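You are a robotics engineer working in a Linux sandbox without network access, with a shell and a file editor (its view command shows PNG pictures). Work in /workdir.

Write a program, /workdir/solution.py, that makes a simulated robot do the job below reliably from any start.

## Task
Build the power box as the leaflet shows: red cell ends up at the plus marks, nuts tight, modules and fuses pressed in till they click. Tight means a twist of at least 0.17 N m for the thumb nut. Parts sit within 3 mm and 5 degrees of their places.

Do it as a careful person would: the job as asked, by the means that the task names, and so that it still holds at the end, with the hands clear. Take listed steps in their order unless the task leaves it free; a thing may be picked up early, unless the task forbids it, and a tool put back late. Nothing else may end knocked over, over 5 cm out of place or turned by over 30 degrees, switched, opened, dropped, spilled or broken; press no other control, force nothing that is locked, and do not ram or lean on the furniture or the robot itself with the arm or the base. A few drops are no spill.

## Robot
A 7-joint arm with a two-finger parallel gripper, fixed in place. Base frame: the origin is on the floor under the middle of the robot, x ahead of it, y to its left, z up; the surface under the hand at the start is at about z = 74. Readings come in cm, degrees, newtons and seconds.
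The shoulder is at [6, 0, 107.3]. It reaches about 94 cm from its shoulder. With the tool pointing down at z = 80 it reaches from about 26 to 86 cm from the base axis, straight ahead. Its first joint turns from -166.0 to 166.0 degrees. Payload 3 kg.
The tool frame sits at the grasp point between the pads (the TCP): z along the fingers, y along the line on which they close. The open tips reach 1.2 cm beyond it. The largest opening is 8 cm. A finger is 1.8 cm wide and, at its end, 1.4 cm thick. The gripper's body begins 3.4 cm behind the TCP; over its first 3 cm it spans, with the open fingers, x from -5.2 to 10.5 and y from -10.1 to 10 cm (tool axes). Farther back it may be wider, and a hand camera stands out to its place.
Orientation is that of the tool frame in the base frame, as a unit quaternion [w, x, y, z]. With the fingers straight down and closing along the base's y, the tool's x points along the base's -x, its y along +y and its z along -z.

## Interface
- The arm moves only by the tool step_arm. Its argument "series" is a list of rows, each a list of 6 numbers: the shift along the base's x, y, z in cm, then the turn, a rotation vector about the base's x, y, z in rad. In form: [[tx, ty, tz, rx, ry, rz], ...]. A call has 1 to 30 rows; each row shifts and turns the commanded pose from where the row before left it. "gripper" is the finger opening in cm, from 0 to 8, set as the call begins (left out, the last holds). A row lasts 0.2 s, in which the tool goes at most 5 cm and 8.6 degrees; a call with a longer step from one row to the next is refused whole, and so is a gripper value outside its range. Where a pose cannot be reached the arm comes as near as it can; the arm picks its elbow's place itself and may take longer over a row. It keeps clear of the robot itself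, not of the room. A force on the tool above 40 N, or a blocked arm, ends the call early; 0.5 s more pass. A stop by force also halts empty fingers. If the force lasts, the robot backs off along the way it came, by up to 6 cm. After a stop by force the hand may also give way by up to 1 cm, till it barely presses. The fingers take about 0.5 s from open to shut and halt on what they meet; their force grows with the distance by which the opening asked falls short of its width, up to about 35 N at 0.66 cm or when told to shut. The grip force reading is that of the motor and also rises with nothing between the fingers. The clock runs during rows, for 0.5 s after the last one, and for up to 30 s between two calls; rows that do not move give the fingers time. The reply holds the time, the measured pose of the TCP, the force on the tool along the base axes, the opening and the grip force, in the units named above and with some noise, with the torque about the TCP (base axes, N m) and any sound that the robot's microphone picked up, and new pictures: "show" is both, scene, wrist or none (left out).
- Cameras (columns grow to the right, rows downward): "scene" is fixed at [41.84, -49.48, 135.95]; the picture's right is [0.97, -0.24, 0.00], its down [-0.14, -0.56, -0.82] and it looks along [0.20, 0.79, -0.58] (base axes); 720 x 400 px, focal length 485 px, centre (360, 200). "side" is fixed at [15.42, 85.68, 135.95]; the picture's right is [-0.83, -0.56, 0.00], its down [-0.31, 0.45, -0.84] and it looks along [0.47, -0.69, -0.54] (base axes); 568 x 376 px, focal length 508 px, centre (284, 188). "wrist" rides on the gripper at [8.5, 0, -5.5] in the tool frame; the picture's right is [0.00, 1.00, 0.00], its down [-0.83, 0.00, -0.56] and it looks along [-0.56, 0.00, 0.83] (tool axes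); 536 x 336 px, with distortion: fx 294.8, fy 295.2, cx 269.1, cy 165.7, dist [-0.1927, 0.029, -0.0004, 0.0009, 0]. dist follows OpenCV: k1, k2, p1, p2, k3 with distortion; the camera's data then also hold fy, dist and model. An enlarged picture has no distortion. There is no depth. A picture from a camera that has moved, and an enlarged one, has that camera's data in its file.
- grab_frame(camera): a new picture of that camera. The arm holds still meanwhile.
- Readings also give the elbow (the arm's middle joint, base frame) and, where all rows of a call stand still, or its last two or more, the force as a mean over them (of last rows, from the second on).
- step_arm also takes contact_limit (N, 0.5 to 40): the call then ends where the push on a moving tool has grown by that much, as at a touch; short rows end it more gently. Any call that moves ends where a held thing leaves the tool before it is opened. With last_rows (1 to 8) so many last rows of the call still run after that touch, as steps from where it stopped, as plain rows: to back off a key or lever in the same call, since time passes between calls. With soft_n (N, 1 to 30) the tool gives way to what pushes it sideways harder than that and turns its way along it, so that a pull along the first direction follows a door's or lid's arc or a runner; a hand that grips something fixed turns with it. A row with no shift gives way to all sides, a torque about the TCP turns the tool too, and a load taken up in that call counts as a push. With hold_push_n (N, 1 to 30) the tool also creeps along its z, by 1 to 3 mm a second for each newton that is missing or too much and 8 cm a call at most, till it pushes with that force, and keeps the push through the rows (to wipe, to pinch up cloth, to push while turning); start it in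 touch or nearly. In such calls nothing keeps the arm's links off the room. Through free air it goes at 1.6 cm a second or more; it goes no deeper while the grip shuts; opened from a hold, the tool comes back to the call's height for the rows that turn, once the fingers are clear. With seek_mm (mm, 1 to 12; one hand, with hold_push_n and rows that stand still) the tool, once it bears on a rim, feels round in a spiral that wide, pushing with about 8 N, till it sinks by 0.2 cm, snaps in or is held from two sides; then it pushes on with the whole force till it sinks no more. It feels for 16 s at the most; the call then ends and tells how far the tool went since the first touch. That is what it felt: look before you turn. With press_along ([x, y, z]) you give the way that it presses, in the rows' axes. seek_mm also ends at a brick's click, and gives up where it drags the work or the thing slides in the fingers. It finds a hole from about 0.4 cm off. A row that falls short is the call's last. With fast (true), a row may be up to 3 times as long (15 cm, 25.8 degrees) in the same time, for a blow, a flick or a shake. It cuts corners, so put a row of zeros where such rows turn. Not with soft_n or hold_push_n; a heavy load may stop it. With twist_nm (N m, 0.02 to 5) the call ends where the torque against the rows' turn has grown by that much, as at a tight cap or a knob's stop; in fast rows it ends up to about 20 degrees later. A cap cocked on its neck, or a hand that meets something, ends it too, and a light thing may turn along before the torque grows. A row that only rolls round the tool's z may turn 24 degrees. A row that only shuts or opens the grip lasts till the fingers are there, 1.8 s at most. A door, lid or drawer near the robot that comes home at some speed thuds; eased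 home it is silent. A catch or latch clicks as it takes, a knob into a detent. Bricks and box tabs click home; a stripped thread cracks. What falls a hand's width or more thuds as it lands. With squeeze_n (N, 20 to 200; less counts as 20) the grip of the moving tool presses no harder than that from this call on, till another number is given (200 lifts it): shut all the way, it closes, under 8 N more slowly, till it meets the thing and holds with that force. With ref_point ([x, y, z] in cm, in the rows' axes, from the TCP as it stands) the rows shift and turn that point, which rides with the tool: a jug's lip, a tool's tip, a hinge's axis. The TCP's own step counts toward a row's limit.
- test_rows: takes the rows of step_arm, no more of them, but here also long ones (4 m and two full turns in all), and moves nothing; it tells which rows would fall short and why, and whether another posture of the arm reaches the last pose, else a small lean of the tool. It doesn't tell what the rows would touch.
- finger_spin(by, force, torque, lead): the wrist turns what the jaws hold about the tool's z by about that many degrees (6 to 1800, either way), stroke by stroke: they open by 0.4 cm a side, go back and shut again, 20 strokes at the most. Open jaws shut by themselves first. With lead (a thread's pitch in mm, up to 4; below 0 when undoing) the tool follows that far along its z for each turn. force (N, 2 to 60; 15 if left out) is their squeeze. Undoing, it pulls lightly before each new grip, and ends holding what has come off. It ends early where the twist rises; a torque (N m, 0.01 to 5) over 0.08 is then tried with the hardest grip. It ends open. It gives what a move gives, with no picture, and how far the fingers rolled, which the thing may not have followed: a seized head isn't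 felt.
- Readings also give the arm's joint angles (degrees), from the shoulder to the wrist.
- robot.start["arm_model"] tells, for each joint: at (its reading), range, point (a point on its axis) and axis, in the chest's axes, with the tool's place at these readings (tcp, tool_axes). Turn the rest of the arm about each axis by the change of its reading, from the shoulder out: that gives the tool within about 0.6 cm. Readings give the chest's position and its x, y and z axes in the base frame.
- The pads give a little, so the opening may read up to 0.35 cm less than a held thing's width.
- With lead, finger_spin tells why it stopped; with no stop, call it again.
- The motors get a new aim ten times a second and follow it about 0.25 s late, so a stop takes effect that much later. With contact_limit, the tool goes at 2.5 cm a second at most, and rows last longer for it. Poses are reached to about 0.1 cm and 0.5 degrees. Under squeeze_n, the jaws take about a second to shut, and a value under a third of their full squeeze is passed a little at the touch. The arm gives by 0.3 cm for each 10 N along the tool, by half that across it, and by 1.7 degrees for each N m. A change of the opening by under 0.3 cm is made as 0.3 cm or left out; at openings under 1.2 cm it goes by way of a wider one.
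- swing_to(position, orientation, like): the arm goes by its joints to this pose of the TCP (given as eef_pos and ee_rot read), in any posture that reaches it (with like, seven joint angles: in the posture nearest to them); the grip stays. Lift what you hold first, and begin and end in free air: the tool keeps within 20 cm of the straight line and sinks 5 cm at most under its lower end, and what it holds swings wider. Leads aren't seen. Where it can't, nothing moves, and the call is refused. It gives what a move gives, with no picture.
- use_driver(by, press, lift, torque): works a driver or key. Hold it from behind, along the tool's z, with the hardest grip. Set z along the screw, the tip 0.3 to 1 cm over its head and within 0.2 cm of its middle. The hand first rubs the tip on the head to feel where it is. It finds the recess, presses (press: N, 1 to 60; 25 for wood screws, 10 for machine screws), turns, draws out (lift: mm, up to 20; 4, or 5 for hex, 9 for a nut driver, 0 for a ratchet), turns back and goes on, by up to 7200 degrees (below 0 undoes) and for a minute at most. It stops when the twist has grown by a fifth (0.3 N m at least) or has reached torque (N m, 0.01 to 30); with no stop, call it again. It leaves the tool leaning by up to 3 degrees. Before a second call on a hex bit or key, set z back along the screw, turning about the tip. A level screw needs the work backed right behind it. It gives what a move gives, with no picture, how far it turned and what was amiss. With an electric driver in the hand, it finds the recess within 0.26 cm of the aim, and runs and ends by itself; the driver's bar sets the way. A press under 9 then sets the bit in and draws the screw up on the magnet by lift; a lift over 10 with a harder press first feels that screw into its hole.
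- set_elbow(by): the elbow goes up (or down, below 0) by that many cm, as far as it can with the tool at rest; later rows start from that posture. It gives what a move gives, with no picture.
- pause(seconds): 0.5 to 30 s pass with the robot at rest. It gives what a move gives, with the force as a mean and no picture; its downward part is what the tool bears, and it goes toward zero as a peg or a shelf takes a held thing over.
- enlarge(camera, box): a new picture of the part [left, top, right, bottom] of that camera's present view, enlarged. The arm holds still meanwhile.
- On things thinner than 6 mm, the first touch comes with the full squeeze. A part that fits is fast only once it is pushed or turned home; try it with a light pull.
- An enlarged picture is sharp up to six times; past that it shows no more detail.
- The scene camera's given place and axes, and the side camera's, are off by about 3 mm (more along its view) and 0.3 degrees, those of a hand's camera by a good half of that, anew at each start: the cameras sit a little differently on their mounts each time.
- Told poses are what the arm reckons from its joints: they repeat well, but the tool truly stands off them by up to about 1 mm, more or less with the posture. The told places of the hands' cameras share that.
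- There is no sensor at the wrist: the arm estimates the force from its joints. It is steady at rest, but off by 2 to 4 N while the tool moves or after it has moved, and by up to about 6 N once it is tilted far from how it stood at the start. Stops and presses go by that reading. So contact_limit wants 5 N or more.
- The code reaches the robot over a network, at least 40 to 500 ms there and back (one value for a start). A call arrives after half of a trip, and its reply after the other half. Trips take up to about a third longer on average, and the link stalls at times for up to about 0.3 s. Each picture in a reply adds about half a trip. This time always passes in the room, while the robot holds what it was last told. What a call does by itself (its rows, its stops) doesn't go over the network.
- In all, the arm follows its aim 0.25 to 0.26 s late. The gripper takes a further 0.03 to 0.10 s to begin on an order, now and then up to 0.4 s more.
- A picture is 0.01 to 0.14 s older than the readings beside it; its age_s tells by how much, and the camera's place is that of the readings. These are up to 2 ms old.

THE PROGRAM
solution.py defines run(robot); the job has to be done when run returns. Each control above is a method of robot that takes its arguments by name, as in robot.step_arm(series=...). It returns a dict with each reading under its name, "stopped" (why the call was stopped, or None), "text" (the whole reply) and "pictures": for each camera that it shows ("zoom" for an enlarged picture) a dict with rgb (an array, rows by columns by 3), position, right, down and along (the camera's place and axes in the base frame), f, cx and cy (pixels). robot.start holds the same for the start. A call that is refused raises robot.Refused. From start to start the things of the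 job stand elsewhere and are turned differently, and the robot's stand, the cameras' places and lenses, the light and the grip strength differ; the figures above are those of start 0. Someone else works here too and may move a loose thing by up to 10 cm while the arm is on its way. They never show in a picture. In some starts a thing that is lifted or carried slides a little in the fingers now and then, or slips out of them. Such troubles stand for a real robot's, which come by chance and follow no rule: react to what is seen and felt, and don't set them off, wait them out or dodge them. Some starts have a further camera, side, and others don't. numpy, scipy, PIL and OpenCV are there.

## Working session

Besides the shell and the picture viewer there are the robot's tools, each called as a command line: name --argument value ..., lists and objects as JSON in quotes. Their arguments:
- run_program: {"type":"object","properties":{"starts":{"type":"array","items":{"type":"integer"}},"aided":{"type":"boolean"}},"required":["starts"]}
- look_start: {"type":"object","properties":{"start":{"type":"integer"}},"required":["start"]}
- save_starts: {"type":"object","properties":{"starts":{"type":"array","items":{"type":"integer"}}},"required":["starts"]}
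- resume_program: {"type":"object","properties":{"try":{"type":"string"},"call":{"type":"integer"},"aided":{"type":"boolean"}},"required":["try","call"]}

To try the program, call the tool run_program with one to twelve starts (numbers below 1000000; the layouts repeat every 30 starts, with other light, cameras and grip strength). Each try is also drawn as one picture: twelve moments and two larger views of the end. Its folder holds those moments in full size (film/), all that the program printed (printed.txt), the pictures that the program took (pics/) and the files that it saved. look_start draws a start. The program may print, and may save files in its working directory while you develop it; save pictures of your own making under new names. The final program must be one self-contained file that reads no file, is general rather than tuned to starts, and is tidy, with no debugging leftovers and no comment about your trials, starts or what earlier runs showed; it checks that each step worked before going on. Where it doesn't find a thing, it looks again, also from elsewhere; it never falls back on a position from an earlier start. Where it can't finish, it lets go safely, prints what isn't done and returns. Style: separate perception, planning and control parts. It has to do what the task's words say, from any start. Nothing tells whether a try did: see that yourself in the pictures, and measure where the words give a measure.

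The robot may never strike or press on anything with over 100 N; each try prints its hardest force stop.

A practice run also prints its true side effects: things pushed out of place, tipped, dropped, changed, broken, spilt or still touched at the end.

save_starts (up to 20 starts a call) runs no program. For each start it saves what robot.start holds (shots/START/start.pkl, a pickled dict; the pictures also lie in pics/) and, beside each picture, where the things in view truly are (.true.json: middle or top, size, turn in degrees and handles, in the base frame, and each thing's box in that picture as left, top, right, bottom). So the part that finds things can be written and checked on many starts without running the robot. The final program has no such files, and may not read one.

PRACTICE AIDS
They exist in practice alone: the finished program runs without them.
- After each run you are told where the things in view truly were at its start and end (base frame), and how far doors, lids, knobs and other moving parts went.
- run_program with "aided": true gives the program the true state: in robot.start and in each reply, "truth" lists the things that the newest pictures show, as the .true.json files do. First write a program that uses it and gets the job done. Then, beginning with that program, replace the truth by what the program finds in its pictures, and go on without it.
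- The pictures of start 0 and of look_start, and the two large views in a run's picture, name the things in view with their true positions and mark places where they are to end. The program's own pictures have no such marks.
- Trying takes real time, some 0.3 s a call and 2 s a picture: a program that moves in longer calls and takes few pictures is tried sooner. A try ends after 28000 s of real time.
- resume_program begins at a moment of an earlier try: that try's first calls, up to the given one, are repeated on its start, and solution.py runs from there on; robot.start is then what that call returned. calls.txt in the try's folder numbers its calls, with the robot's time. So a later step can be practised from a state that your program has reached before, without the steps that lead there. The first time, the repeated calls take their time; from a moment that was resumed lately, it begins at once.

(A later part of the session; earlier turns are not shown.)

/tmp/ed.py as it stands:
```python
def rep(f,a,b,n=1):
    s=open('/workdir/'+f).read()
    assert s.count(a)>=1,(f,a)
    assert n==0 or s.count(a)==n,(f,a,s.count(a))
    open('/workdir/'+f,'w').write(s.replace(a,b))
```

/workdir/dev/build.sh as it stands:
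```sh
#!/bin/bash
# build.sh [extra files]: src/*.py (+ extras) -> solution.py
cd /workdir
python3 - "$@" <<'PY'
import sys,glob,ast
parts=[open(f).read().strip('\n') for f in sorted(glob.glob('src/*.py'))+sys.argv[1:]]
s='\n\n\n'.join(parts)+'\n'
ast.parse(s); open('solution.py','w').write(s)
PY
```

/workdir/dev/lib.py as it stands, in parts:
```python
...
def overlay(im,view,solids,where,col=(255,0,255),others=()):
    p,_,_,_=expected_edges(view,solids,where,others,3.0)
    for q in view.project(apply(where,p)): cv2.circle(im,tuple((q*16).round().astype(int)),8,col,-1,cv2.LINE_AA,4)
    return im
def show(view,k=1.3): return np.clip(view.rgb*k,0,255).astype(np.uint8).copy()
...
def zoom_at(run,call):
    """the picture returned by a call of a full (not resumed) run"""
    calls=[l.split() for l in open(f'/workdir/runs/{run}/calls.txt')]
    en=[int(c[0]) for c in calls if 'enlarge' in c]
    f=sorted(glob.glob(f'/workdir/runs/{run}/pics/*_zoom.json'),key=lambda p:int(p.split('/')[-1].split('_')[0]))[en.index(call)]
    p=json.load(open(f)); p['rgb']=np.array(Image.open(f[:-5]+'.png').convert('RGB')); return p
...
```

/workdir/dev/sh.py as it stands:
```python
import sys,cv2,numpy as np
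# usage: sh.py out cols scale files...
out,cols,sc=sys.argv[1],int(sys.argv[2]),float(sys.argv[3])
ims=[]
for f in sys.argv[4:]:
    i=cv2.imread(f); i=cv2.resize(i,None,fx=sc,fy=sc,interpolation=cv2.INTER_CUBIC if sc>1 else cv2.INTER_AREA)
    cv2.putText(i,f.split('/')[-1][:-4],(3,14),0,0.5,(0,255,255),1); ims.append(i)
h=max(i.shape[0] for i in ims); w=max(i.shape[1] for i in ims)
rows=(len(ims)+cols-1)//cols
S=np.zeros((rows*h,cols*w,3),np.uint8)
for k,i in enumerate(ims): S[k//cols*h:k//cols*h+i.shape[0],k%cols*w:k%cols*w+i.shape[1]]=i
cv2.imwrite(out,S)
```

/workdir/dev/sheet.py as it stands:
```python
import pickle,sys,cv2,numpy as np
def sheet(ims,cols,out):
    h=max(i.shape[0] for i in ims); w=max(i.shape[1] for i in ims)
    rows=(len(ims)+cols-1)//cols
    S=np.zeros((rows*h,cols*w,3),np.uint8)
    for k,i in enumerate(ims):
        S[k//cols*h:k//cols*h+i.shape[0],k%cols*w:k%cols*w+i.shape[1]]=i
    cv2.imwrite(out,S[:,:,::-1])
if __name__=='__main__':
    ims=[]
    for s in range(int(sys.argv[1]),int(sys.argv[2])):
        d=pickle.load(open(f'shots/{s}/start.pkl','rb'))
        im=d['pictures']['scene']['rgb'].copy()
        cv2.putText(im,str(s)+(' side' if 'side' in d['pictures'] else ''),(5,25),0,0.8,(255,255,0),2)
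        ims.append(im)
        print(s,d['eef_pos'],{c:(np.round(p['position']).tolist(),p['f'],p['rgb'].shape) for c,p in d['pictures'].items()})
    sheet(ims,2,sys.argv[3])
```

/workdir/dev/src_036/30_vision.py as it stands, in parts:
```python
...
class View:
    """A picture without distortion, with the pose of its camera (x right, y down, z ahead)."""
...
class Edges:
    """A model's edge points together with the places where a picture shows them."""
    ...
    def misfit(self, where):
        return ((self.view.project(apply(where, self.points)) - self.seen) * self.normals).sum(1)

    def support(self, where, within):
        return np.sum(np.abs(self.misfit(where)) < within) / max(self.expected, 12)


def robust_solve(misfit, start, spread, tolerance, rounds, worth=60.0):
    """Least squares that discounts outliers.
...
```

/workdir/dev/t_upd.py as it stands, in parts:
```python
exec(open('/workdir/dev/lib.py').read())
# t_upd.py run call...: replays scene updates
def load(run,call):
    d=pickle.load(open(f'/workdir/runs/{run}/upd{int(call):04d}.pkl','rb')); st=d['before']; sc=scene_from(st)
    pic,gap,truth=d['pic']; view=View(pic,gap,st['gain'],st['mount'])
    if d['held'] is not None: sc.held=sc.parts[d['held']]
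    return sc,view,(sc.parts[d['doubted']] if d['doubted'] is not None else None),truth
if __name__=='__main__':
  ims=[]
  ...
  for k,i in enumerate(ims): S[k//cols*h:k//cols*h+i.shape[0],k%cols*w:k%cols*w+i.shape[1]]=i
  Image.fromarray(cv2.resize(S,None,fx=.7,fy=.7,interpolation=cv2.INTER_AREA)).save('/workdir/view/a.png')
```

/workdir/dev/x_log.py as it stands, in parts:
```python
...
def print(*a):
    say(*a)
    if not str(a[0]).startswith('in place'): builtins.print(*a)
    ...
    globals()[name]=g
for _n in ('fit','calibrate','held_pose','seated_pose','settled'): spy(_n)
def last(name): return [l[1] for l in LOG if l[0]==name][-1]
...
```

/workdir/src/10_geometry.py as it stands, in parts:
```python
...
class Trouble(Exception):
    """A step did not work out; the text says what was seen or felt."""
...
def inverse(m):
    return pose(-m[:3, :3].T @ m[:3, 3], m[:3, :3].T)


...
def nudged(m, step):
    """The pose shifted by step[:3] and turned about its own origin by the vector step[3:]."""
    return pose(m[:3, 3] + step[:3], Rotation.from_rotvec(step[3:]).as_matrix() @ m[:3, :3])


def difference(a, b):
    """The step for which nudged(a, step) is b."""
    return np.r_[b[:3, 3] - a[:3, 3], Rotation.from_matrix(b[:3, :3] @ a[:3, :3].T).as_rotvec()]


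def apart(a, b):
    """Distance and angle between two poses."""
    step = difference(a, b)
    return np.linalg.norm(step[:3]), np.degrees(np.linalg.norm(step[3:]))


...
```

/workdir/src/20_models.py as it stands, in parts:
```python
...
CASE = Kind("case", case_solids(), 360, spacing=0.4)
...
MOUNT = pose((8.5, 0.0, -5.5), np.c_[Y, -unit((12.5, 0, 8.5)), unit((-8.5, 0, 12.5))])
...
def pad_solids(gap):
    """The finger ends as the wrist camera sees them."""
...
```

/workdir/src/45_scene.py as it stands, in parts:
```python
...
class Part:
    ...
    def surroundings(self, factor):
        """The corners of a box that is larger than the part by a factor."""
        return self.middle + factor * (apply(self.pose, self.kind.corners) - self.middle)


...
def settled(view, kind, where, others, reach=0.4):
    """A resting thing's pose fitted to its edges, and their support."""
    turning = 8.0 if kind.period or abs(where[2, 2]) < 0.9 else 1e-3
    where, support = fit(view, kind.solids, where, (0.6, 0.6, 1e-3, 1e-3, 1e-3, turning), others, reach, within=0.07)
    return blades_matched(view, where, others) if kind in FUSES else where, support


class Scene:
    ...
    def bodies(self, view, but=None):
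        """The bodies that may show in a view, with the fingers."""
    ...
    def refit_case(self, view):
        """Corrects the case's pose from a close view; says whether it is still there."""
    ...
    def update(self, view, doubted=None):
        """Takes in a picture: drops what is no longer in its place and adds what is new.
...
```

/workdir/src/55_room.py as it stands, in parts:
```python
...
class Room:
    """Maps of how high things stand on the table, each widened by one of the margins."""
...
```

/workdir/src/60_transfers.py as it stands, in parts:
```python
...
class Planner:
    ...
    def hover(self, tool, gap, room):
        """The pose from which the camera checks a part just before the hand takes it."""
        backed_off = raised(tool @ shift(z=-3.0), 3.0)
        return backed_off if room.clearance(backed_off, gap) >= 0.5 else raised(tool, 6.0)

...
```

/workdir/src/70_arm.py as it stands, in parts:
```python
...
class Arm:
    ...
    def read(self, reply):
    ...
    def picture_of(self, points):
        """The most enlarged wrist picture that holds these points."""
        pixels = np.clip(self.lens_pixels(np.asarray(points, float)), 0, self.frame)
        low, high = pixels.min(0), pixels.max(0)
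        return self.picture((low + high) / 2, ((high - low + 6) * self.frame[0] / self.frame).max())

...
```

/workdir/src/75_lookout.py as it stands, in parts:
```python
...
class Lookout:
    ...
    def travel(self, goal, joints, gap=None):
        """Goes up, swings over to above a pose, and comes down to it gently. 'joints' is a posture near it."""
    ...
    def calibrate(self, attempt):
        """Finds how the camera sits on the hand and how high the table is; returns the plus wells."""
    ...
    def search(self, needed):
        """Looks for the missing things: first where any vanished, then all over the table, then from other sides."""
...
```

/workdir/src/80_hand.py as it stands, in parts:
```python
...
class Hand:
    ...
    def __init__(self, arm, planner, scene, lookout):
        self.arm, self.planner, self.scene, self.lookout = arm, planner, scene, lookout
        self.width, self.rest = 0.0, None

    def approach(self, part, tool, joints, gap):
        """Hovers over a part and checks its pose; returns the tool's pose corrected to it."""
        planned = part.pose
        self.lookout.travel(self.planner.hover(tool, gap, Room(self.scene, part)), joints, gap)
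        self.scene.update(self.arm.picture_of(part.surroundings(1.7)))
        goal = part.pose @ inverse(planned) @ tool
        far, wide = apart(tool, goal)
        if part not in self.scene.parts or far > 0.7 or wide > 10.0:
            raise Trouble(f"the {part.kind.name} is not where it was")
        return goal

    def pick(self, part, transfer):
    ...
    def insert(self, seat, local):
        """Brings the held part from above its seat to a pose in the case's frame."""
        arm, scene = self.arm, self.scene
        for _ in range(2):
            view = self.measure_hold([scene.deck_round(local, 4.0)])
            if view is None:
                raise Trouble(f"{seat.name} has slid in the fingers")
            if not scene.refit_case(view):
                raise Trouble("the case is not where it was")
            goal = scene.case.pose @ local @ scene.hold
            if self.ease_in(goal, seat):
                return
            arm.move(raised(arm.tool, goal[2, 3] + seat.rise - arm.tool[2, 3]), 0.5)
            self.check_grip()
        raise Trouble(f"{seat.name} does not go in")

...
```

```bash
cd /workdir && cat > dev/t_cal.py <<'EOF'
exec(open('/workdir/dev/lib.py').read())
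exec(open('/workdir/dev/t_upd.py').read().split("if __name__")[0].split('\n',1)[1])
def replay(run,upd,calls,draw=None):
    sc,view,_,_=load(run,upd); sc.update(view)
    d=pickle.load(open(f'/workdir/runs/{run}/upd{upd:04d}.pkl','rb')); gain=d['before']['gain']
    V=[View(zoom_at(run,c),2.0,gain) for c in calls]
    views=[V[0],V[2],V[4]]; pads=[(V[1],GAP),(V[3],GAP)]
    start=settled(views[0], CASE, sc.case.pose, sc.bodies(views[0], sc.case), 0.8)[0]
    cv=[(v,sc.bodies(v,sc.case)) for v in views]
    m,case,sup=calibrate(pads,cv,start)
    out=[];ims=[]
    for v,g in pads:
        w=v.told@inverse(MOUNT); e=Edges(v,pad_solids(g),w,(),3.0); out.append(round(e.support(w,2.0),2)); ims.append(overlay(show(v),v,pad_solids(g),w))
    for v,o in cv:
        e=Edges(v,CASE.solids,case,o,3.0); out.append(round(e.support(case,2.0),2)); ims.append(overlay(show(v),v,CASE.solids,case,others=o))
    print(run,np.round(difference(np.eye(4),m)*(1,1,1,57,57,57),2),np.round(case[:3,3],2),out)
    return ims
GAP=2.0
if __name__=='__main__':
    a=replay('042_start104',2,[5,6,8,9,11])
    b=replay('042_start104',13,[16,17,19,20,22])
    S=np.vstack([np.hstack(a[:3]),np.hstack(b[:3])]); Image.fromarray(S).save('/workdir/view/a.png')
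EOF
python3 dev/t_cal.py; grep -n "def pad_solids" -A14 src/20_models.py
```

```text
042_start104 [-0.15  0.09  0.3   0.2   0.11 -0.11] [70.6   5.05 74.37] [np.float64(0.56), np.float64(0.54), np.float64(1.0), np.float64(0.99), np.float64(0.99)]
042_start104 [-0.11 -0.08  0.52  0.09 -0.05  0.09] [70.6   5.1  74.17] [np.float64(0.93), np.float64(0.69), np.float64(1.0), np.float64(0.99), np.float64(1.0)]
187:def pad_solids(gap):
188-    """The finger ends as the wrist camera sees them."""
189-    solids = []
190-    for side in (-1, 1):
191-        inner, back, outer = [side * (gap / 2 + t) for t in (0.0, 0.974, 1.464)]
192-        shank = [(x, y + side * flare, z) for x in (-0.85, 0.95) for y in (back - 0.15 * side, outer + 0.1 * side)
193-                 for flare, z in ((0.0, -0.586), (1.3, -2.6))]
194-        solids += [block(span(1.644), (inner, back), (-0.585, 1.003), "black"),
195-                   block((0.52, 0.822), (back, outer), (-0.585, 1.003), "white"), Solid(shank, "unknown")]
196-    return solids
197-
198-
199-def finger_solids(gap):
200-    """The whole fingers, for clearance checks."""
201-    solids = []
```

View /workdir/view/a.png

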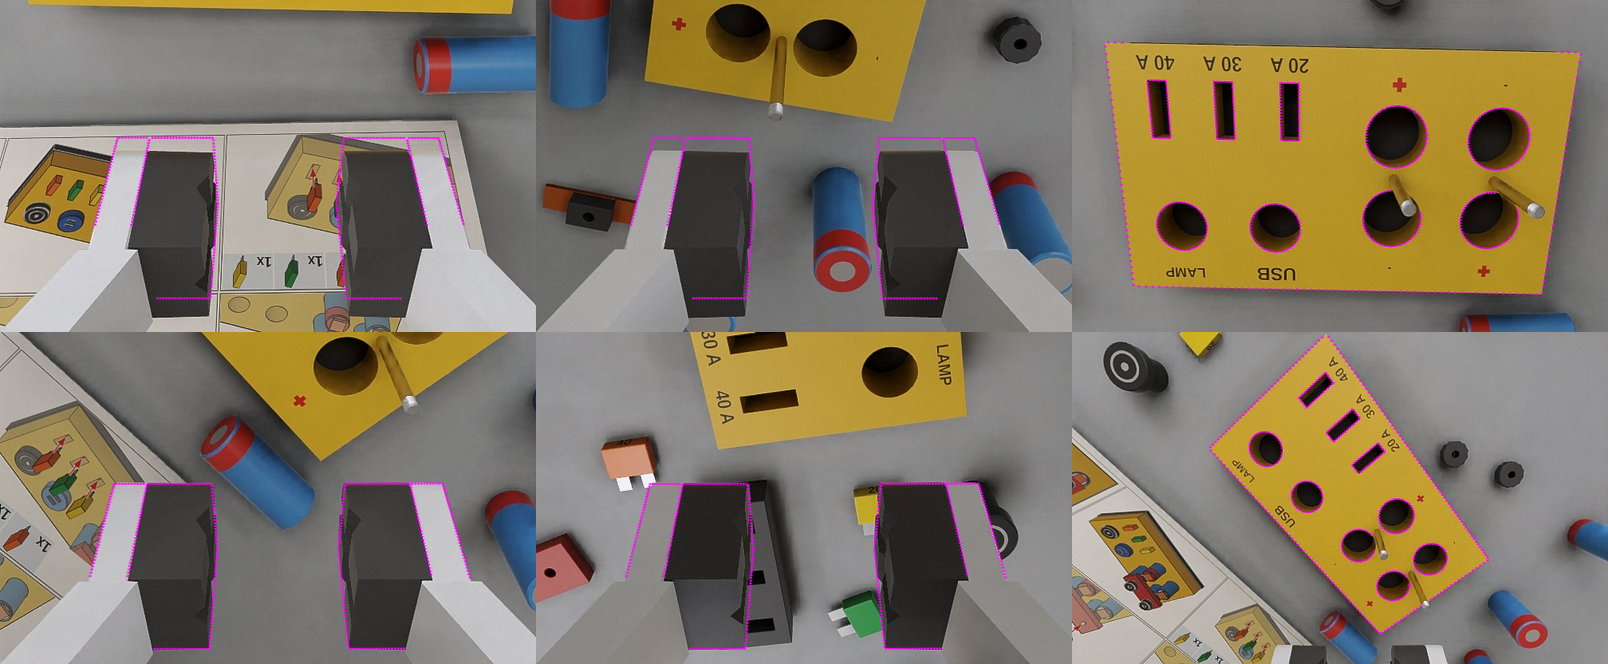

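```bash
cd /workdir && cp -r src dev/src_042 && cat > src/35_calibration.py <<'EOF'

def calibrate(pad_views, case_views, case):
    """How the camera truly sits on the hand, and the case's pose, from all the views together.

    'pad_views' are (view, finger gap) pairs; 'case_views' are (view, other bodies) pairs.
    The pads are so near the camera that a small error moves them far, so the fit is begun from several guesses.
    """
    spread = np.r_[[0.2] * 3, np.radians([0.5] * 3), 1.0, 1.0, 0.5, 1e-4, 1e-4, 0.05]
    models = [(view, pad_solids(gap), ()) for view, gap in pad_views]
    models += [(view, CASE.solids, others) for view, others in case_views]

    def place(v):
        for view, _ in pad_views + case_views:
            view.camera = view.told @ nudged(np.eye(4), v[:6])
        return [view.told @ inverse(MOUNT) for view, _ in pad_views] + [nudged(case, v[6:])] * len(case_views)

    def fitted(x):
        for reach in (14.0, 14.0, 8.0, 5.0, 3.0, 3.0):
            edges = [Edges(view, solids, where, rest, reach) for (view, solids, rest), where in zip(models, place(x))]
            x = robust_solve(lambda v: np.concatenate([e.misfit(where) for e, where in zip(edges, place(v))]),
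                             x, spread, max(0.45 * reach, 1.0), 4, 600.0)
        return x, [e.support(where, 2.0) for e, where in zip(edges, place(x))]

    guesses = [np.r_[right, down, np.zeros(10)] for right, down in itertools.product((0.0, -0.3, 0.3), repeat=2)]
    x, supports = max(map(fitted, guesses), key=lambda result: sum(result[1]))
    place(x)
    return nudged(np.eye(4), x[:6]), nudged(case, x[6:]), min(supports)
EOF
cat > dev/t_cal2.py <<'EOF'
exec(open('/workdir/dev/lib.py').read())
exec(open('/workdir/dev/t_upd.py').read().split("if __name__")[0].split('\n',1)[1])
import os
from multiprocessing import Pool
cv2.setNumThreads(1)
new=calibrate
exec(open('/workdir/dev/src_042/35_calibration.py').read()); old=calibrate
def one(run):
    L=open(f'/workdir/runs/{run}/log.txt').read().splitlines()
    l=[l for l in L if 'calibrated' in l or 'do not agree' in l]
    if not l: return ''
    end=int(l[0].split()[0][1:])
    en=[int(c.split()[0]) for c in open(f'/workdir/runs/{run}/calls.txt') if 'enlarge' in c and int(c.split()[0])<=end]
    calls=en[-5:]; upd=en[-6]
    if not os.path.exists(f'/workdir/runs/{run}/upd{upd:04d}.pkl'): return ''
    sc,view,_,_=load(run,upd); sc.update(view)
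    gain=pickle.load(open(f'/workdir/runs/{run}/upd{upd:04d}.pkl','rb'))['before']['gain']
    V=[View(zoom_at(run,c),2.0,gain) for c in calls]
    views=[V[0],V[2],V[4]]; pads=[(V[1],2.0),(V[3],2.0)]
    start=settled(views[0], CASE, sc.case.pose, sc.bodies(views[0], sc.case), 0.8)[0]
    cv=[(v,sc.bodies(v,sc.case)) for v in views]
    s=run
    for f in (old,new):
        t=time.time(); m,case,sup=f(pads,cv,start)
        s+=f' | {np.round(difference(np.eye(4),m)[:3],2)} z {case[2,3]:.2f} sup {sup:.2f} {time.time()-t:.0f}s'
    return s
if __name__=='__main__':
    runs=sorted(r for r in os.listdir('/workdir/runs') if r[:3] in('037','038','039','042') and os.path.exists(f'/workdir/runs/{r}/log.txt'))
    with Pool(4) as p:
        for s in p.imap(one,runs): print(s,flush=True)
EOF
nproc; OMP_NUM_THREADS=1 timeout 550 python3 dev/t_cal2.py
```

```text
2
037_start11 | [-0.11  0.07 -0.06] z 73.98 sup 0.86 0s | [-0.11  0.07 -0.06] z 73.98 sup 0.86 5s
037_start13 | [ 0.05 -0.1  -0.53] z 74.07 sup 0.87 1s | [ 0.05 -0.1  -0.53] z 74.07 sup 0.86 5s
037_start14 | [0.   0.04 0.1 ] z 73.96 sup 0.90 1s | [0.   0.04 0.1 ] z 73.96 sup 0.90 5s
037_start9 | [-0.17 -0.22  0.05] z 74.08 sup 0.89 0s | [-0.17 -0.22  0.05] z 74.08 sup 0.89 5s
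038_start15 | [ 0.08 -0.2  -0.21] z 74.15 sup 0.86 0s | [ 0.08 -0.2  -0.21] z 74.15 sup 0.86 6s
038_start16 | [-0.09  0.1  -0.2 ] z 74.00 sup 0.81 0s | [-0.09  0.1  -0.2 ] z 74.00 sup 0.81 6s
038_start17 | [-0.    0.06  0.04] z 74.03 sup 0.74 0s | [-0.    0.06  0.04] z 74.03 sup 0.74 6s
038_start18 | [ 0.02  0.02 -0.03] z 74.09 sup 0.88 0s | [ 0.02  0.02 -0.03] z 74.09 sup 0.88 5s
039_start127 | [ 0.08 -0.13 -0.03] z 74.07 sup 0.86 0s | [ 0.08 -0.13 -0.03] z 74.07 sup 0.86 4s
039_start130 | [ 0.11 -0.06 -0.24] z 74.04 sup 0.90 0s | [ 0.11 -0.06 -0.24] z 74.04 sup 0.90 4s
039_start36 | [-0.1   0.14  0.09] z 74.03 sup 0.87 0s | [-0.1   0.14  0.09] z 74.03 sup 0.87 4s
039_start38 | [ 0.1   0.08 -0.31] z 74.08 sup 0.87 0s | [ 0.1   0.08 -0.31] z 74.08 sup 0.87 4s
039_start42 | [-0.1  -0.09 -0.33] z 74.06 sup 0.90 0s | [-0.1  -0.09 -0.33] z 74.06 sup 0.90 4s
039_start49 | [ 0.09 -0.06  0.31] z 74.04 sup 0.89 0s | [ 0.09 -0.06  0.31] z 74.04 sup 0.89 4s
039_start62 | [-0.13 -0.25 -0.07] z 74.13 sup 0.86 0s | [-0.13 -0.25 -0.07] z 74.13 sup 0.86 4s
039_start65 | [ 0.02 -0.05 -0.13] z 73.97 sup 0.82 0s | [ 0.02 -0.05 -0.13] z 73.97 sup 0.82 4s
039_start74 | [ 0.09 -0.07 -0.13] z 74.09 sup 0.91 1s | [ 0.09 -0.07 -0.13] z 74.09 sup 0.91 5s
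039_start75 | [-0.13 -0.24 -0.42] z 74.10 sup 0.89 0s | [-0.13 -0.24 -0.42] z 74.10 sup 0.90 5s
039_start91 | [ 0.12 -0.17  0.06] z 74.08 sup 0.79 0s | [ 0.12 -0.17  0.06] z 74.08 sup 0.79 6s
039_start93 | [ 0.02 -0.04 -0.33] z 74.07 sup 0.91 0s | [ 0.02 -0.04 -0.33] z 74.07 sup 0.91 5s
042_start104 | [-0.15  0.09  0.3 ] z 74.37 sup 0.53 0s | [-0.13 -0.08  0.53] z 74.12 sup 0.84 4s
042_start123 | [ 0.03 -0.14 -0.28] z 74.20 sup 0.87 0s | [ 0.03 -0.14 -0.28] z 74.20 sup 0.87 4s
042_start151 | [-0.12  0.07 -0.37] z 74.10 sup 0.84 0s | [-0.12  0.07 -0.37] z 74.10 sup 0.84 4s
042_start66 | [ 0.08 -0.08  0.1 ] z 74.13 sup 0.91 0s | [ 0.07 -0.08  0.1 ] z 74.13 sup 0.92 4s
```

```bash
cd /workdir && cat > /tmp/e.py <<'EOF'
import sys; sys.path.insert(0,'/workdir/dev')
from ed import rep
rep('/workdir/src/80_hand.py','''        self.width, self.rest = 0.0, None

    def approach(self, part, tool, joints, gap):
        """Hovers over a part and checks its pose; returns the tool's pose corrected to it."""
        planned = part.pose
        self.lookout.travel(self.planner.hover(tool, gap, Room(self.scene, part)), joints, gap)
        self.scene.update(self.arm.picture_of(part.surroundings(1.7)))
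        goal = part.pose @ inverse(planned) @ tool
        far, wide = apart(tool, goal)
        if part not in self.scene.parts or far > 0.7 or wide > 10.0:
            raise Trouble(f"the {part.kind.name} is not where it was")
        return goal
''','''        self.width, self.rest, self.missed = 0.0, None, {}

    def approach(self, part, tool, joints, gap):
        """Hovers over a part and checks its pose; returns the tool's pose corrected to it.

        Glare can spoil this view. It is left out for a part that has been found again just where the view missed it.
        """
        planned, middle = part.pose, part.middle
        self.lookout.travel(self.planner.hover(tool, gap, Room(self.scene, part)), joints, gap)
        if np.linalg.norm(self.missed.pop(part.kind, np.inf) - middle) < 0.5:
            return tool
        self.scene.update(self.arm.picture_of(part.surroundings(1.7)))
        goal = part.pose @ inverse(planned) @ tool
        far, wide = apart(tool, goal)
        if part not in self.scene.parts or far > 0.7 or wide > 10.0:
            self.missed[part.kind] = middle
            raise Trouble(f"the {part.kind.name} is not where it was")
        return goal
''')
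EOF
cat dev/ed.py; python3 /tmp/e.py; grep -n "missed" src/80_hand.py
python3 - <<'EOF'
import re,glob
H=[];C=[];I=[];V=[]
for f in sorted(glob.glob('/workdir/runs/03[6-9]_*/log.txt')+glob.glob('/workdir/runs/042_*/log.txt')):
    run=f.split('/')[3]; kind=''; L=open(f).read().splitlines()
    for i,l in enumerate(L):
        if 'PLAN' in l: kind=' '.join(l.split()[3:5])
        m=re.search(r'sup ([\d.]+)',l)
        tag=(run,l.split()[0],kind)
        if ' tight ' in l and ' slid ' not in L[i+1]: H.append((float(m[1]),)+tag)
        if '    case ' in l and m: C.append((float(m[1]),)+tag)
        if ' inspect ' in l: I.append((float(m[1]),)+tag)
        m=re.search(r'hover corr.*float64\(([\d.]+)',l)
        if m: V.append((float(m[1]),)+tag)
for n,A in (('hold',H),('case',C),('inspect',I),('hover',V)):
    print(n,len(A)); [print('  ',a) for a in sorted(A)[:8]]
EOF
```

```text
def rep(f,a,b,n=1):
    s=open('/workdir/'+f).read()
    assert s.count(a)>=1,(f,a)
    assert n==0 or s.count(a)==n,(f,a,s.count(a))
    open('/workdir/'+f,'w').write(s.replace(a,b))
hold 506
   (0.2, '037_start13', '[259', 'usb module')
   (0.45, '037_start14', '[462', 'green fuse')
   (0.47, '037_start11', '[229', 'usb module')
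   (0.48, '037_start14', '[472', 'green fuse')
   (0.49, '039_start75', '[450', 'green fuse')
   (0.49, '042_start123', '[450', 'green fuse')
   (0.5, '039_start93', '[458', 'green fuse')
   (0.5, '042_start151', '[561', 'green fuse')
case 612
   (0.32, '037_start11', '[293', 'orange fuse')
   (0.32, '039_start130', '[193', 'clamp plate')
   (0.32, '039_start130', '[193', 'clamp plate')
   (0.32, '039_start130', '[193', 'clamp plate')
   (0.33, '039_start130', '[193', 'clamp plate')
   (0.37, '039_start130', '[193', 'clamp plate')
   (0.41, '039_start75', '[332', 'orange fuse')
   (0.47, '037_start9', '[289', 'orange fuse')
inspect 267
   (0.61, '039_start130', '[204', 'clamp plate')
   (0.64, '037_start11', '[233', 'usb module')
   (0.68, '042_start123', '[167', 'copper link')
   (0.73, '039_start93', '[173', 'copper link')
   (0.74, '039_start91', '[212', 'copper link')
   (0.76, '037_start11', '[119', 'copper link')
   (0.77, '038_start15', '[137', 'copper link')
   (0.77, '038_start16', '[151', 'copper link')
hover 542
   (0.0, '037_start11', '[157', 'thumb nut')
   (0.0, '037_start13', '[187', 'thumb nut')
   (0.0, '037_start13', '[205', 'thumb nut')
   (0.0, '038_start15', '[159', 'thumb nut')
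   (0.0, '038_start17', '[156', 'thumb nut')
   (0.0, '038_start17', '[174', 'thumb nut')
   (0.0, '039_start127', '[202', 'thumb nut')
   (0.0, '039_start49', '[201', 'thumb nut')Traceback (most recent call last):
  File "/tmp/e.py", line 3, in <module>
    rep('/workdir/src/80_hand.py','''        self.width, self.rest = 0.0, None
    ~~~^^^^^^^^^^^^^^^^^^^^^^^^^^^^^^^^^^^^^^^^^^^^^^^^^^^^^^^^^^^^^^^^^^^^^^^
    
    
    ...<27 lines>...
            return goal
            ^^^^^^^^^^^
    ''')
    ^^^^
  File "/workdir/dev/ed.py", line 2, in rep
    s=open('/workdir/'+f).read()
      ~~~~^^^^^^^^^^^^^^^
FileNotFoundError: [Errno 2] No such file or directory: '/workdir//workdir/src/80_hand.py'
```

```bash
cd /workdir && sed -i "s#'/workdir/src#'src#" /tmp/e.py && python3 /tmp/e.py; grep -n "missed" src/80_hand.py; grep -n -E "^\[(18[0-9]|19[0-9]|20[0-9]) " runs/039_start130/log.txt | cut -c1-200; grep -E "^\[(28[0-9]|29[0-9]|30[0-9]) " runs/037_start11/log.txt | cut -c1-200;  grep -E "^\[(32[5-9]|33[0-9]) " runs/039_start75/log.txt | cut -c1-200
```

```text
19:        self.width, self.rest, self.missed = 0.0, None, {}
24:        Glare can spoil this view. It is left out for a part that has been found again just where the view missed it.
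28:        if np.linalg.norm(self.missed.pop(part.kind, np.inf) - middle) < 0.5:
34:            self.missed[part.kind] = middle
97:[180 417s] PLAN drag clamp plate [59.9, 11.8, 74.6] [-2.9, -0.8, 0.0] pitch 0
98:[183 427s]  hover corr [0.1, 0.05] [np.float64(1.0)] true-est [0.07, -0.01, -0.1] tilt 0/0 dyaw 0
99:[190 441s] PLAN clamp plate [57.1, 11.1, 74.6] HOME yaw -260>88 pitch -12>-12 w 3.6 open 5.6 level 14 true-est [0.01, 0.01, -0.1] tilt 0/0 dyaw 0
100:[193 451s]  scene + [] - [('case', [75.0, 11.0, 80.0])]
101:[193 451s]        case [74.7, 10.8, 74.1] 1 sup 0.37
102:[193 451s]        case [74.7, 8.4, 74.1] 1 sup 0.48
103:[193 451s]        case [74.9, 13.9, 74.1] 1 sup 0.49
104:[193 451s]        case [80.4, 11.9, 74.1] 1 sup 0.32
105:[193 451s]        case [80.4, 11.9, 74.1] 1 sup 0.32
106:[193 451s]        case [74.8, 10.1, 74.1] 1 sup 0.5
107:[193 451s]        case [74.8, 10.1, 74.1] 1 sup 0.51
108:[193 451s]        case [80.4, 13.1, 74.1] 1 sup 0.33
109:[193 451s]        case [80.4, 13.1, 74.1] 1 sup 0.32
110:[193 451s]  hover corr [0.03, 0.09] [np.float64(0.98)] true-est [-0.01, 0.04, -0.1] tilt 0/0 dyaw 0
111:[196 458s]  gap 3.51 [0.3, 0.8, 0.3]
112:[198 462s]  hold: nominal true-est [-0.03, 0.01, 0.06] tilt 1/0 dyaw 0
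113:[198 462s]     tight [-0.01, -0.02, 0.07] [-0.0, -0.3, 0.1] sup 0.78 true-est [-0.02, 0.02, -0.01] tilt 1/0 dyaw 0
114:[198 462s]    case [-0.01, 0.01, 0.01] sup 0.79 true-est [0.03, 0.05, -0.07] tilt 0/0 dyaw -0
115:[201 472s]    ! stopped in row 3: it sank and bears again, or is held from two sides; the commanded pose is now the measured one
116:[201 472s]  ease_in True calls 3 [0.02, 0.02, -0.08] [-1.3, 1.6, -0.2]
117:[204 475s]    case [-0.01, 0.0, -0.02] sup 0.48 true-est [0.04, 0.05, -0.07] tilt 0/0 dyaw -0
118:[204 475s]  inspect [-0.08, 0.43] sup 0.61 true-est [0.04, 0.03, -0.01] tilt 0/0 dyaw 0
119:[204 475s] in place: the clamp plate
120:[207 479s]  scene + [('case', [75.0, 11.0, 80.0])] - []
[285 845s] PLAN orange fuse [46.0, -29.9, 75.7] HOME yaw 0>88 pitch -0>0 w 2.9 open 4.9 level 9 true-est [0.02, -0.09, -0.02] tilt 0/0 dyaw -0
[288 852s]  hover corr [0.04, 0.35] [np.float64(1.0)] true-est [0.04, -0.06, -0.02] tilt 0/0 dyaw 0
[291 857s]  gap 2.81 [0.0, 0.7, 1.5]
[293 861s]  hold: nominal true-est [-0.06, 0.02, 0.01] tilt 0/0 dyaw 0
[293 861s]     tight [-0.1, 0.02, 0.06] [0.1, -0.1, 0.1] sup 0.85 true-est [0.04, 0.0, -0.05] tilt 0/0 dyaw 1
[293 861s]    case [-0.1, 0.02, 0.48] sup 0.32 true-est [-0.03, -0.05, 0.0] tilt 0/0 dyaw 0
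[294 864s]  ease_in True calls 1 [-0.02, -0.02, -0.02] [-3.0, -0.3, 6.2]
[305 882s]    ! heard: snap
[306 884s]  press 0.01 clicks 1
[306 884s] in place: the orange fuse
[327 1003s]  hover corr [0.07, 0.59] [np.float64(1.0)] true-est [0.03, 0.02, -0.1] tilt 0/0 dyaw 0
[330 1010s]  gap 2.81 [1.3, -0.7, 1.0]
[332 1013s]  hold: nominal true-est [-0.06, 0.0, 0.11] tilt 0/0 dyaw 0
[332 1013s]     tight [-0.06, 0.01, 0.11] [0.0, -0.1, 0.0] sup 0.79 true-est [0.01, -0.0, -0.0] tilt 0/0 dyaw 0
[332 1013s]    case [0.04, 0.04, 0.08] sup 0.41 true-est [-0.05, -0.13, -0.07] tilt 0/0 dyaw -0
[333 1016s]  ease_in True calls 1 [-0.0, 0.02, 0.03] [-0.6, -0.2, 5.6]
```

```bash
cd /workdir && python3 dev/sh.py view/a.png 3 1 runs/037_start11/v0293_hold.jpg runs/039_start75/v0332_hold.jpg runs/039_start130/v0204_seated.jpg runs/037_start14/v0462_hold.jpg runs/042_start123/v0450_hold.jpg runs/037_start11/v0229_hold.jpg; python3 - <<'EOF'
import re,glob
C=[]
for f in sorted(glob.glob('/workdir/runs/039_*/log.txt')+glob.glob('/workdir/runs/042_*/log.txt')):
    run=f.split('/')[3]; kind=''
    for l in open(f):
        if 'PLAN' in l: kind=' '.join(l.split()[3:5])
        m=re.search(r'\]    case \[.*sup ([\d.]+)',l)
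        if m: C.append((float(m[1]),run,l.split()[0],kind))
print(len(C)); [print(c) for c in sorted(C)[:10]]
EOF
```

```text
402
(0.41, '039_start75', '[332', 'orange fuse')
(0.47, '039_start130', '[412', 'orange fuse')
(0.47, '039_start49', '[374', 'orange fuse')
(0.47, '042_start104', '[335', 'orange fuse')
(0.48, '039_start130', '[204', 'clamp plate')
(0.5, '039_start42', '[206', 'lamp module')
(0.52, '042_start104', '[229', 'lamp module')
(0.55, '039_start36', '[304', 'orange fuse')
(0.56, '039_start62', '[354', 'orange fuse')
(0.56, '039_start91', '[396', 'orange fuse')
```

View /workdir/view/a.png

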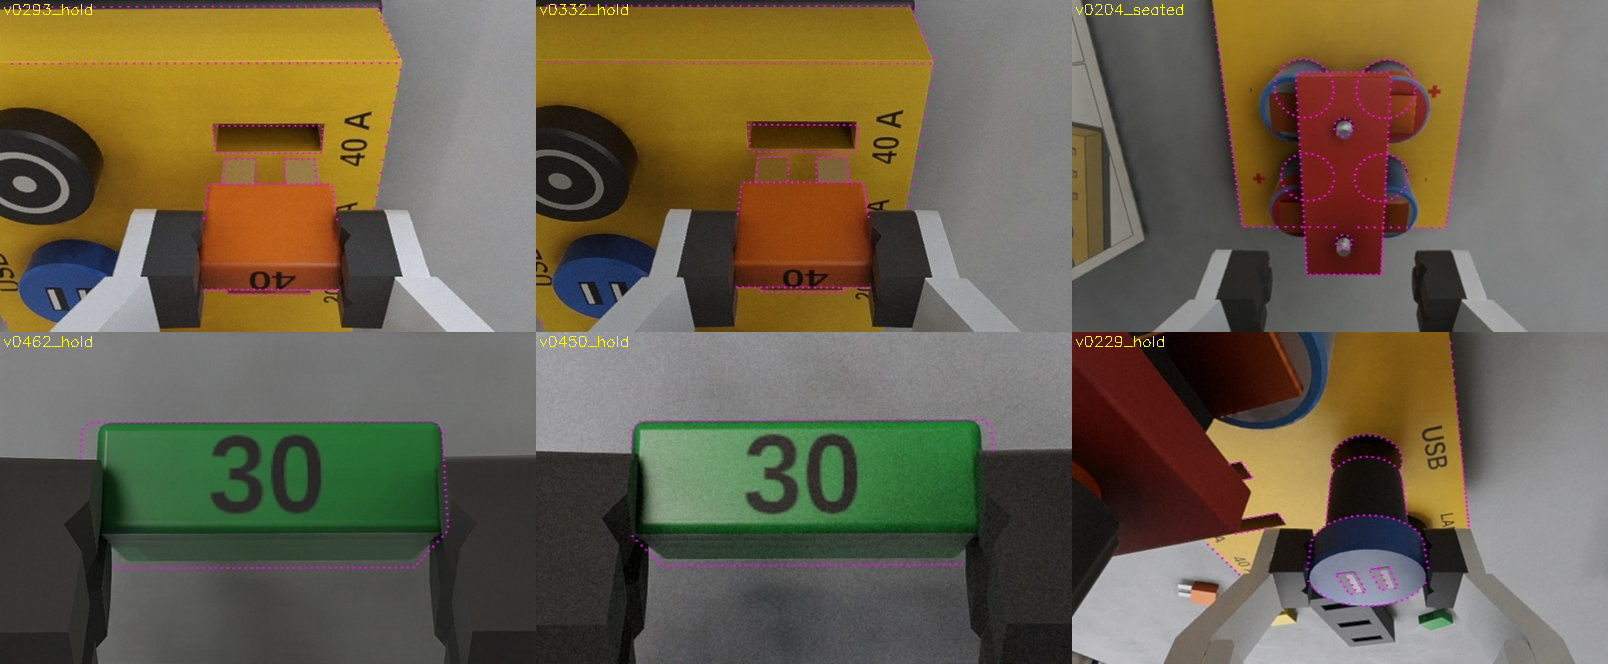

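```bash
cd /workdir && cat > /tmp/e.py <<'EOF'
import sys; sys.path.insert(0,'/workdir/dev')
from ed import rep
rep('src/80_hand.py','''    def approach(self, part, tool, joints, gap):
        """Hovers over a part and checks its pose; returns the tool's pose corrected to it.

        Glare can spoil this view. It is left out for a part that has been found again just where the view missed it.
        """
        planned, middle = part.pose, part.middle
        self.lookout.travel(self.planner.hover(tool, gap, Room(self.scene, part)), joints, gap)
        if np.linalg.norm(self.missed.pop(part.kind, np.inf) - middle) < 0.5:
            return tool
''','''    def wrongly_missed(self, part):
        """Whether a thing has been found again just where a close view missed it; glare can spoil such a view."""
        return np.linalg.norm(self.missed.pop(part.kind, np.inf) - part.middle) < 0.5

    def approach(self, part, tool, joints, gap):
        """Hovers over a part and checks its pose; returns the tool's pose corrected to it."""
        planned, middle = part.pose, part.middle
        self.lookout.travel(self.planner.hover(tool, gap, Room(self.scene, part)), joints, gap)
        if self.wrongly_missed(part):
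            return tool
''')
rep('src/80_hand.py','''            if not scene.refit_case(view):
                raise Trouble("the case is not where it was")
''','''            if not (scene.refit_case(view) or self.wrongly_missed(scene.case)):
                self.missed[CASE] = scene.case.middle
                raise Trouble("the case is not where it was")
''')
EOF
python3 /tmp/e.py; awk 'length>120' src/*.py; sed -i "s/for _n in ('fit','calibrate','held_pose','seated_pose','settled'): spy(_n)/for _n in ('fit','calibrate','held_pose','seated_pose','settled'): spy(_n)/" dev/x_log.py; dev/build.sh dev/x_log.py; grep -n "class Kind" -A28 src/20_models.py | head -40
```

```text
67:class Kind:
68-    """One sort of thing: its shape, the ways it can rest, and how many of them there are.
69-
70-    'period' is the turn about its own z after which it looks the same; 0 for a round thing.
71-    """
72-
73-    def __init__(self, name, solids, period, tilts=(), count=1, spacing=0.25):
74-        self.name, self.solids, self.period, self.count = name, solids, period, count
75-        self.body = [s for s in solids if not s.mark]
76-        self.corners = np.vstack([s.vertices for s in self.body])
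77-        self.middle = (self.corners.min(0) + self.corners.max(0)) / 2
78-        self.radius = np.linalg.norm(self.corners - self.middle, axis=1).max()
79-        self.points = surface_points(self.body, spacing)
80-        self.skin, self.normals, self.families = skin_of(solids, 0.23 * self.radius ** 0.68)
81-        self.rests = [self.resting(tilt) for tilt in (np.eye(4),) + tuple(tilts)]
82-
83-    def resting(self, tilt):
84-        """The tilted thing with its middle over the origin and its lowest point at z = 0."""
85-        x, y, _ = apply(tilt, self.middle)
86-        return shift(-x, -y, -apply(tilt, self.corners)[:, 2].min()) @ tilt
87-
88-
89-def case_solids():
90-    solids = [block(span(25.0), span(14.0), (0.0, 1.2), "black"),
91-              block(span(24.6), span(13.6), (1.2, DECK - 0.002), "dull yellow"),
92-              patch((0, 0), (24.6, 13.6), DECK - 0.002, "yellow")]
93-    solids += [disc(1.667, DECK, "well", at=at) for at in WELLS]
94-    solids += [disc(1.45, DECK, "well", at=at) for at in MODULE_HOLES.values()]
95-    solids += [patch(at, (1.0, 3.0), DECK, "well") for at in FUSE_SLOTS.values()]
```

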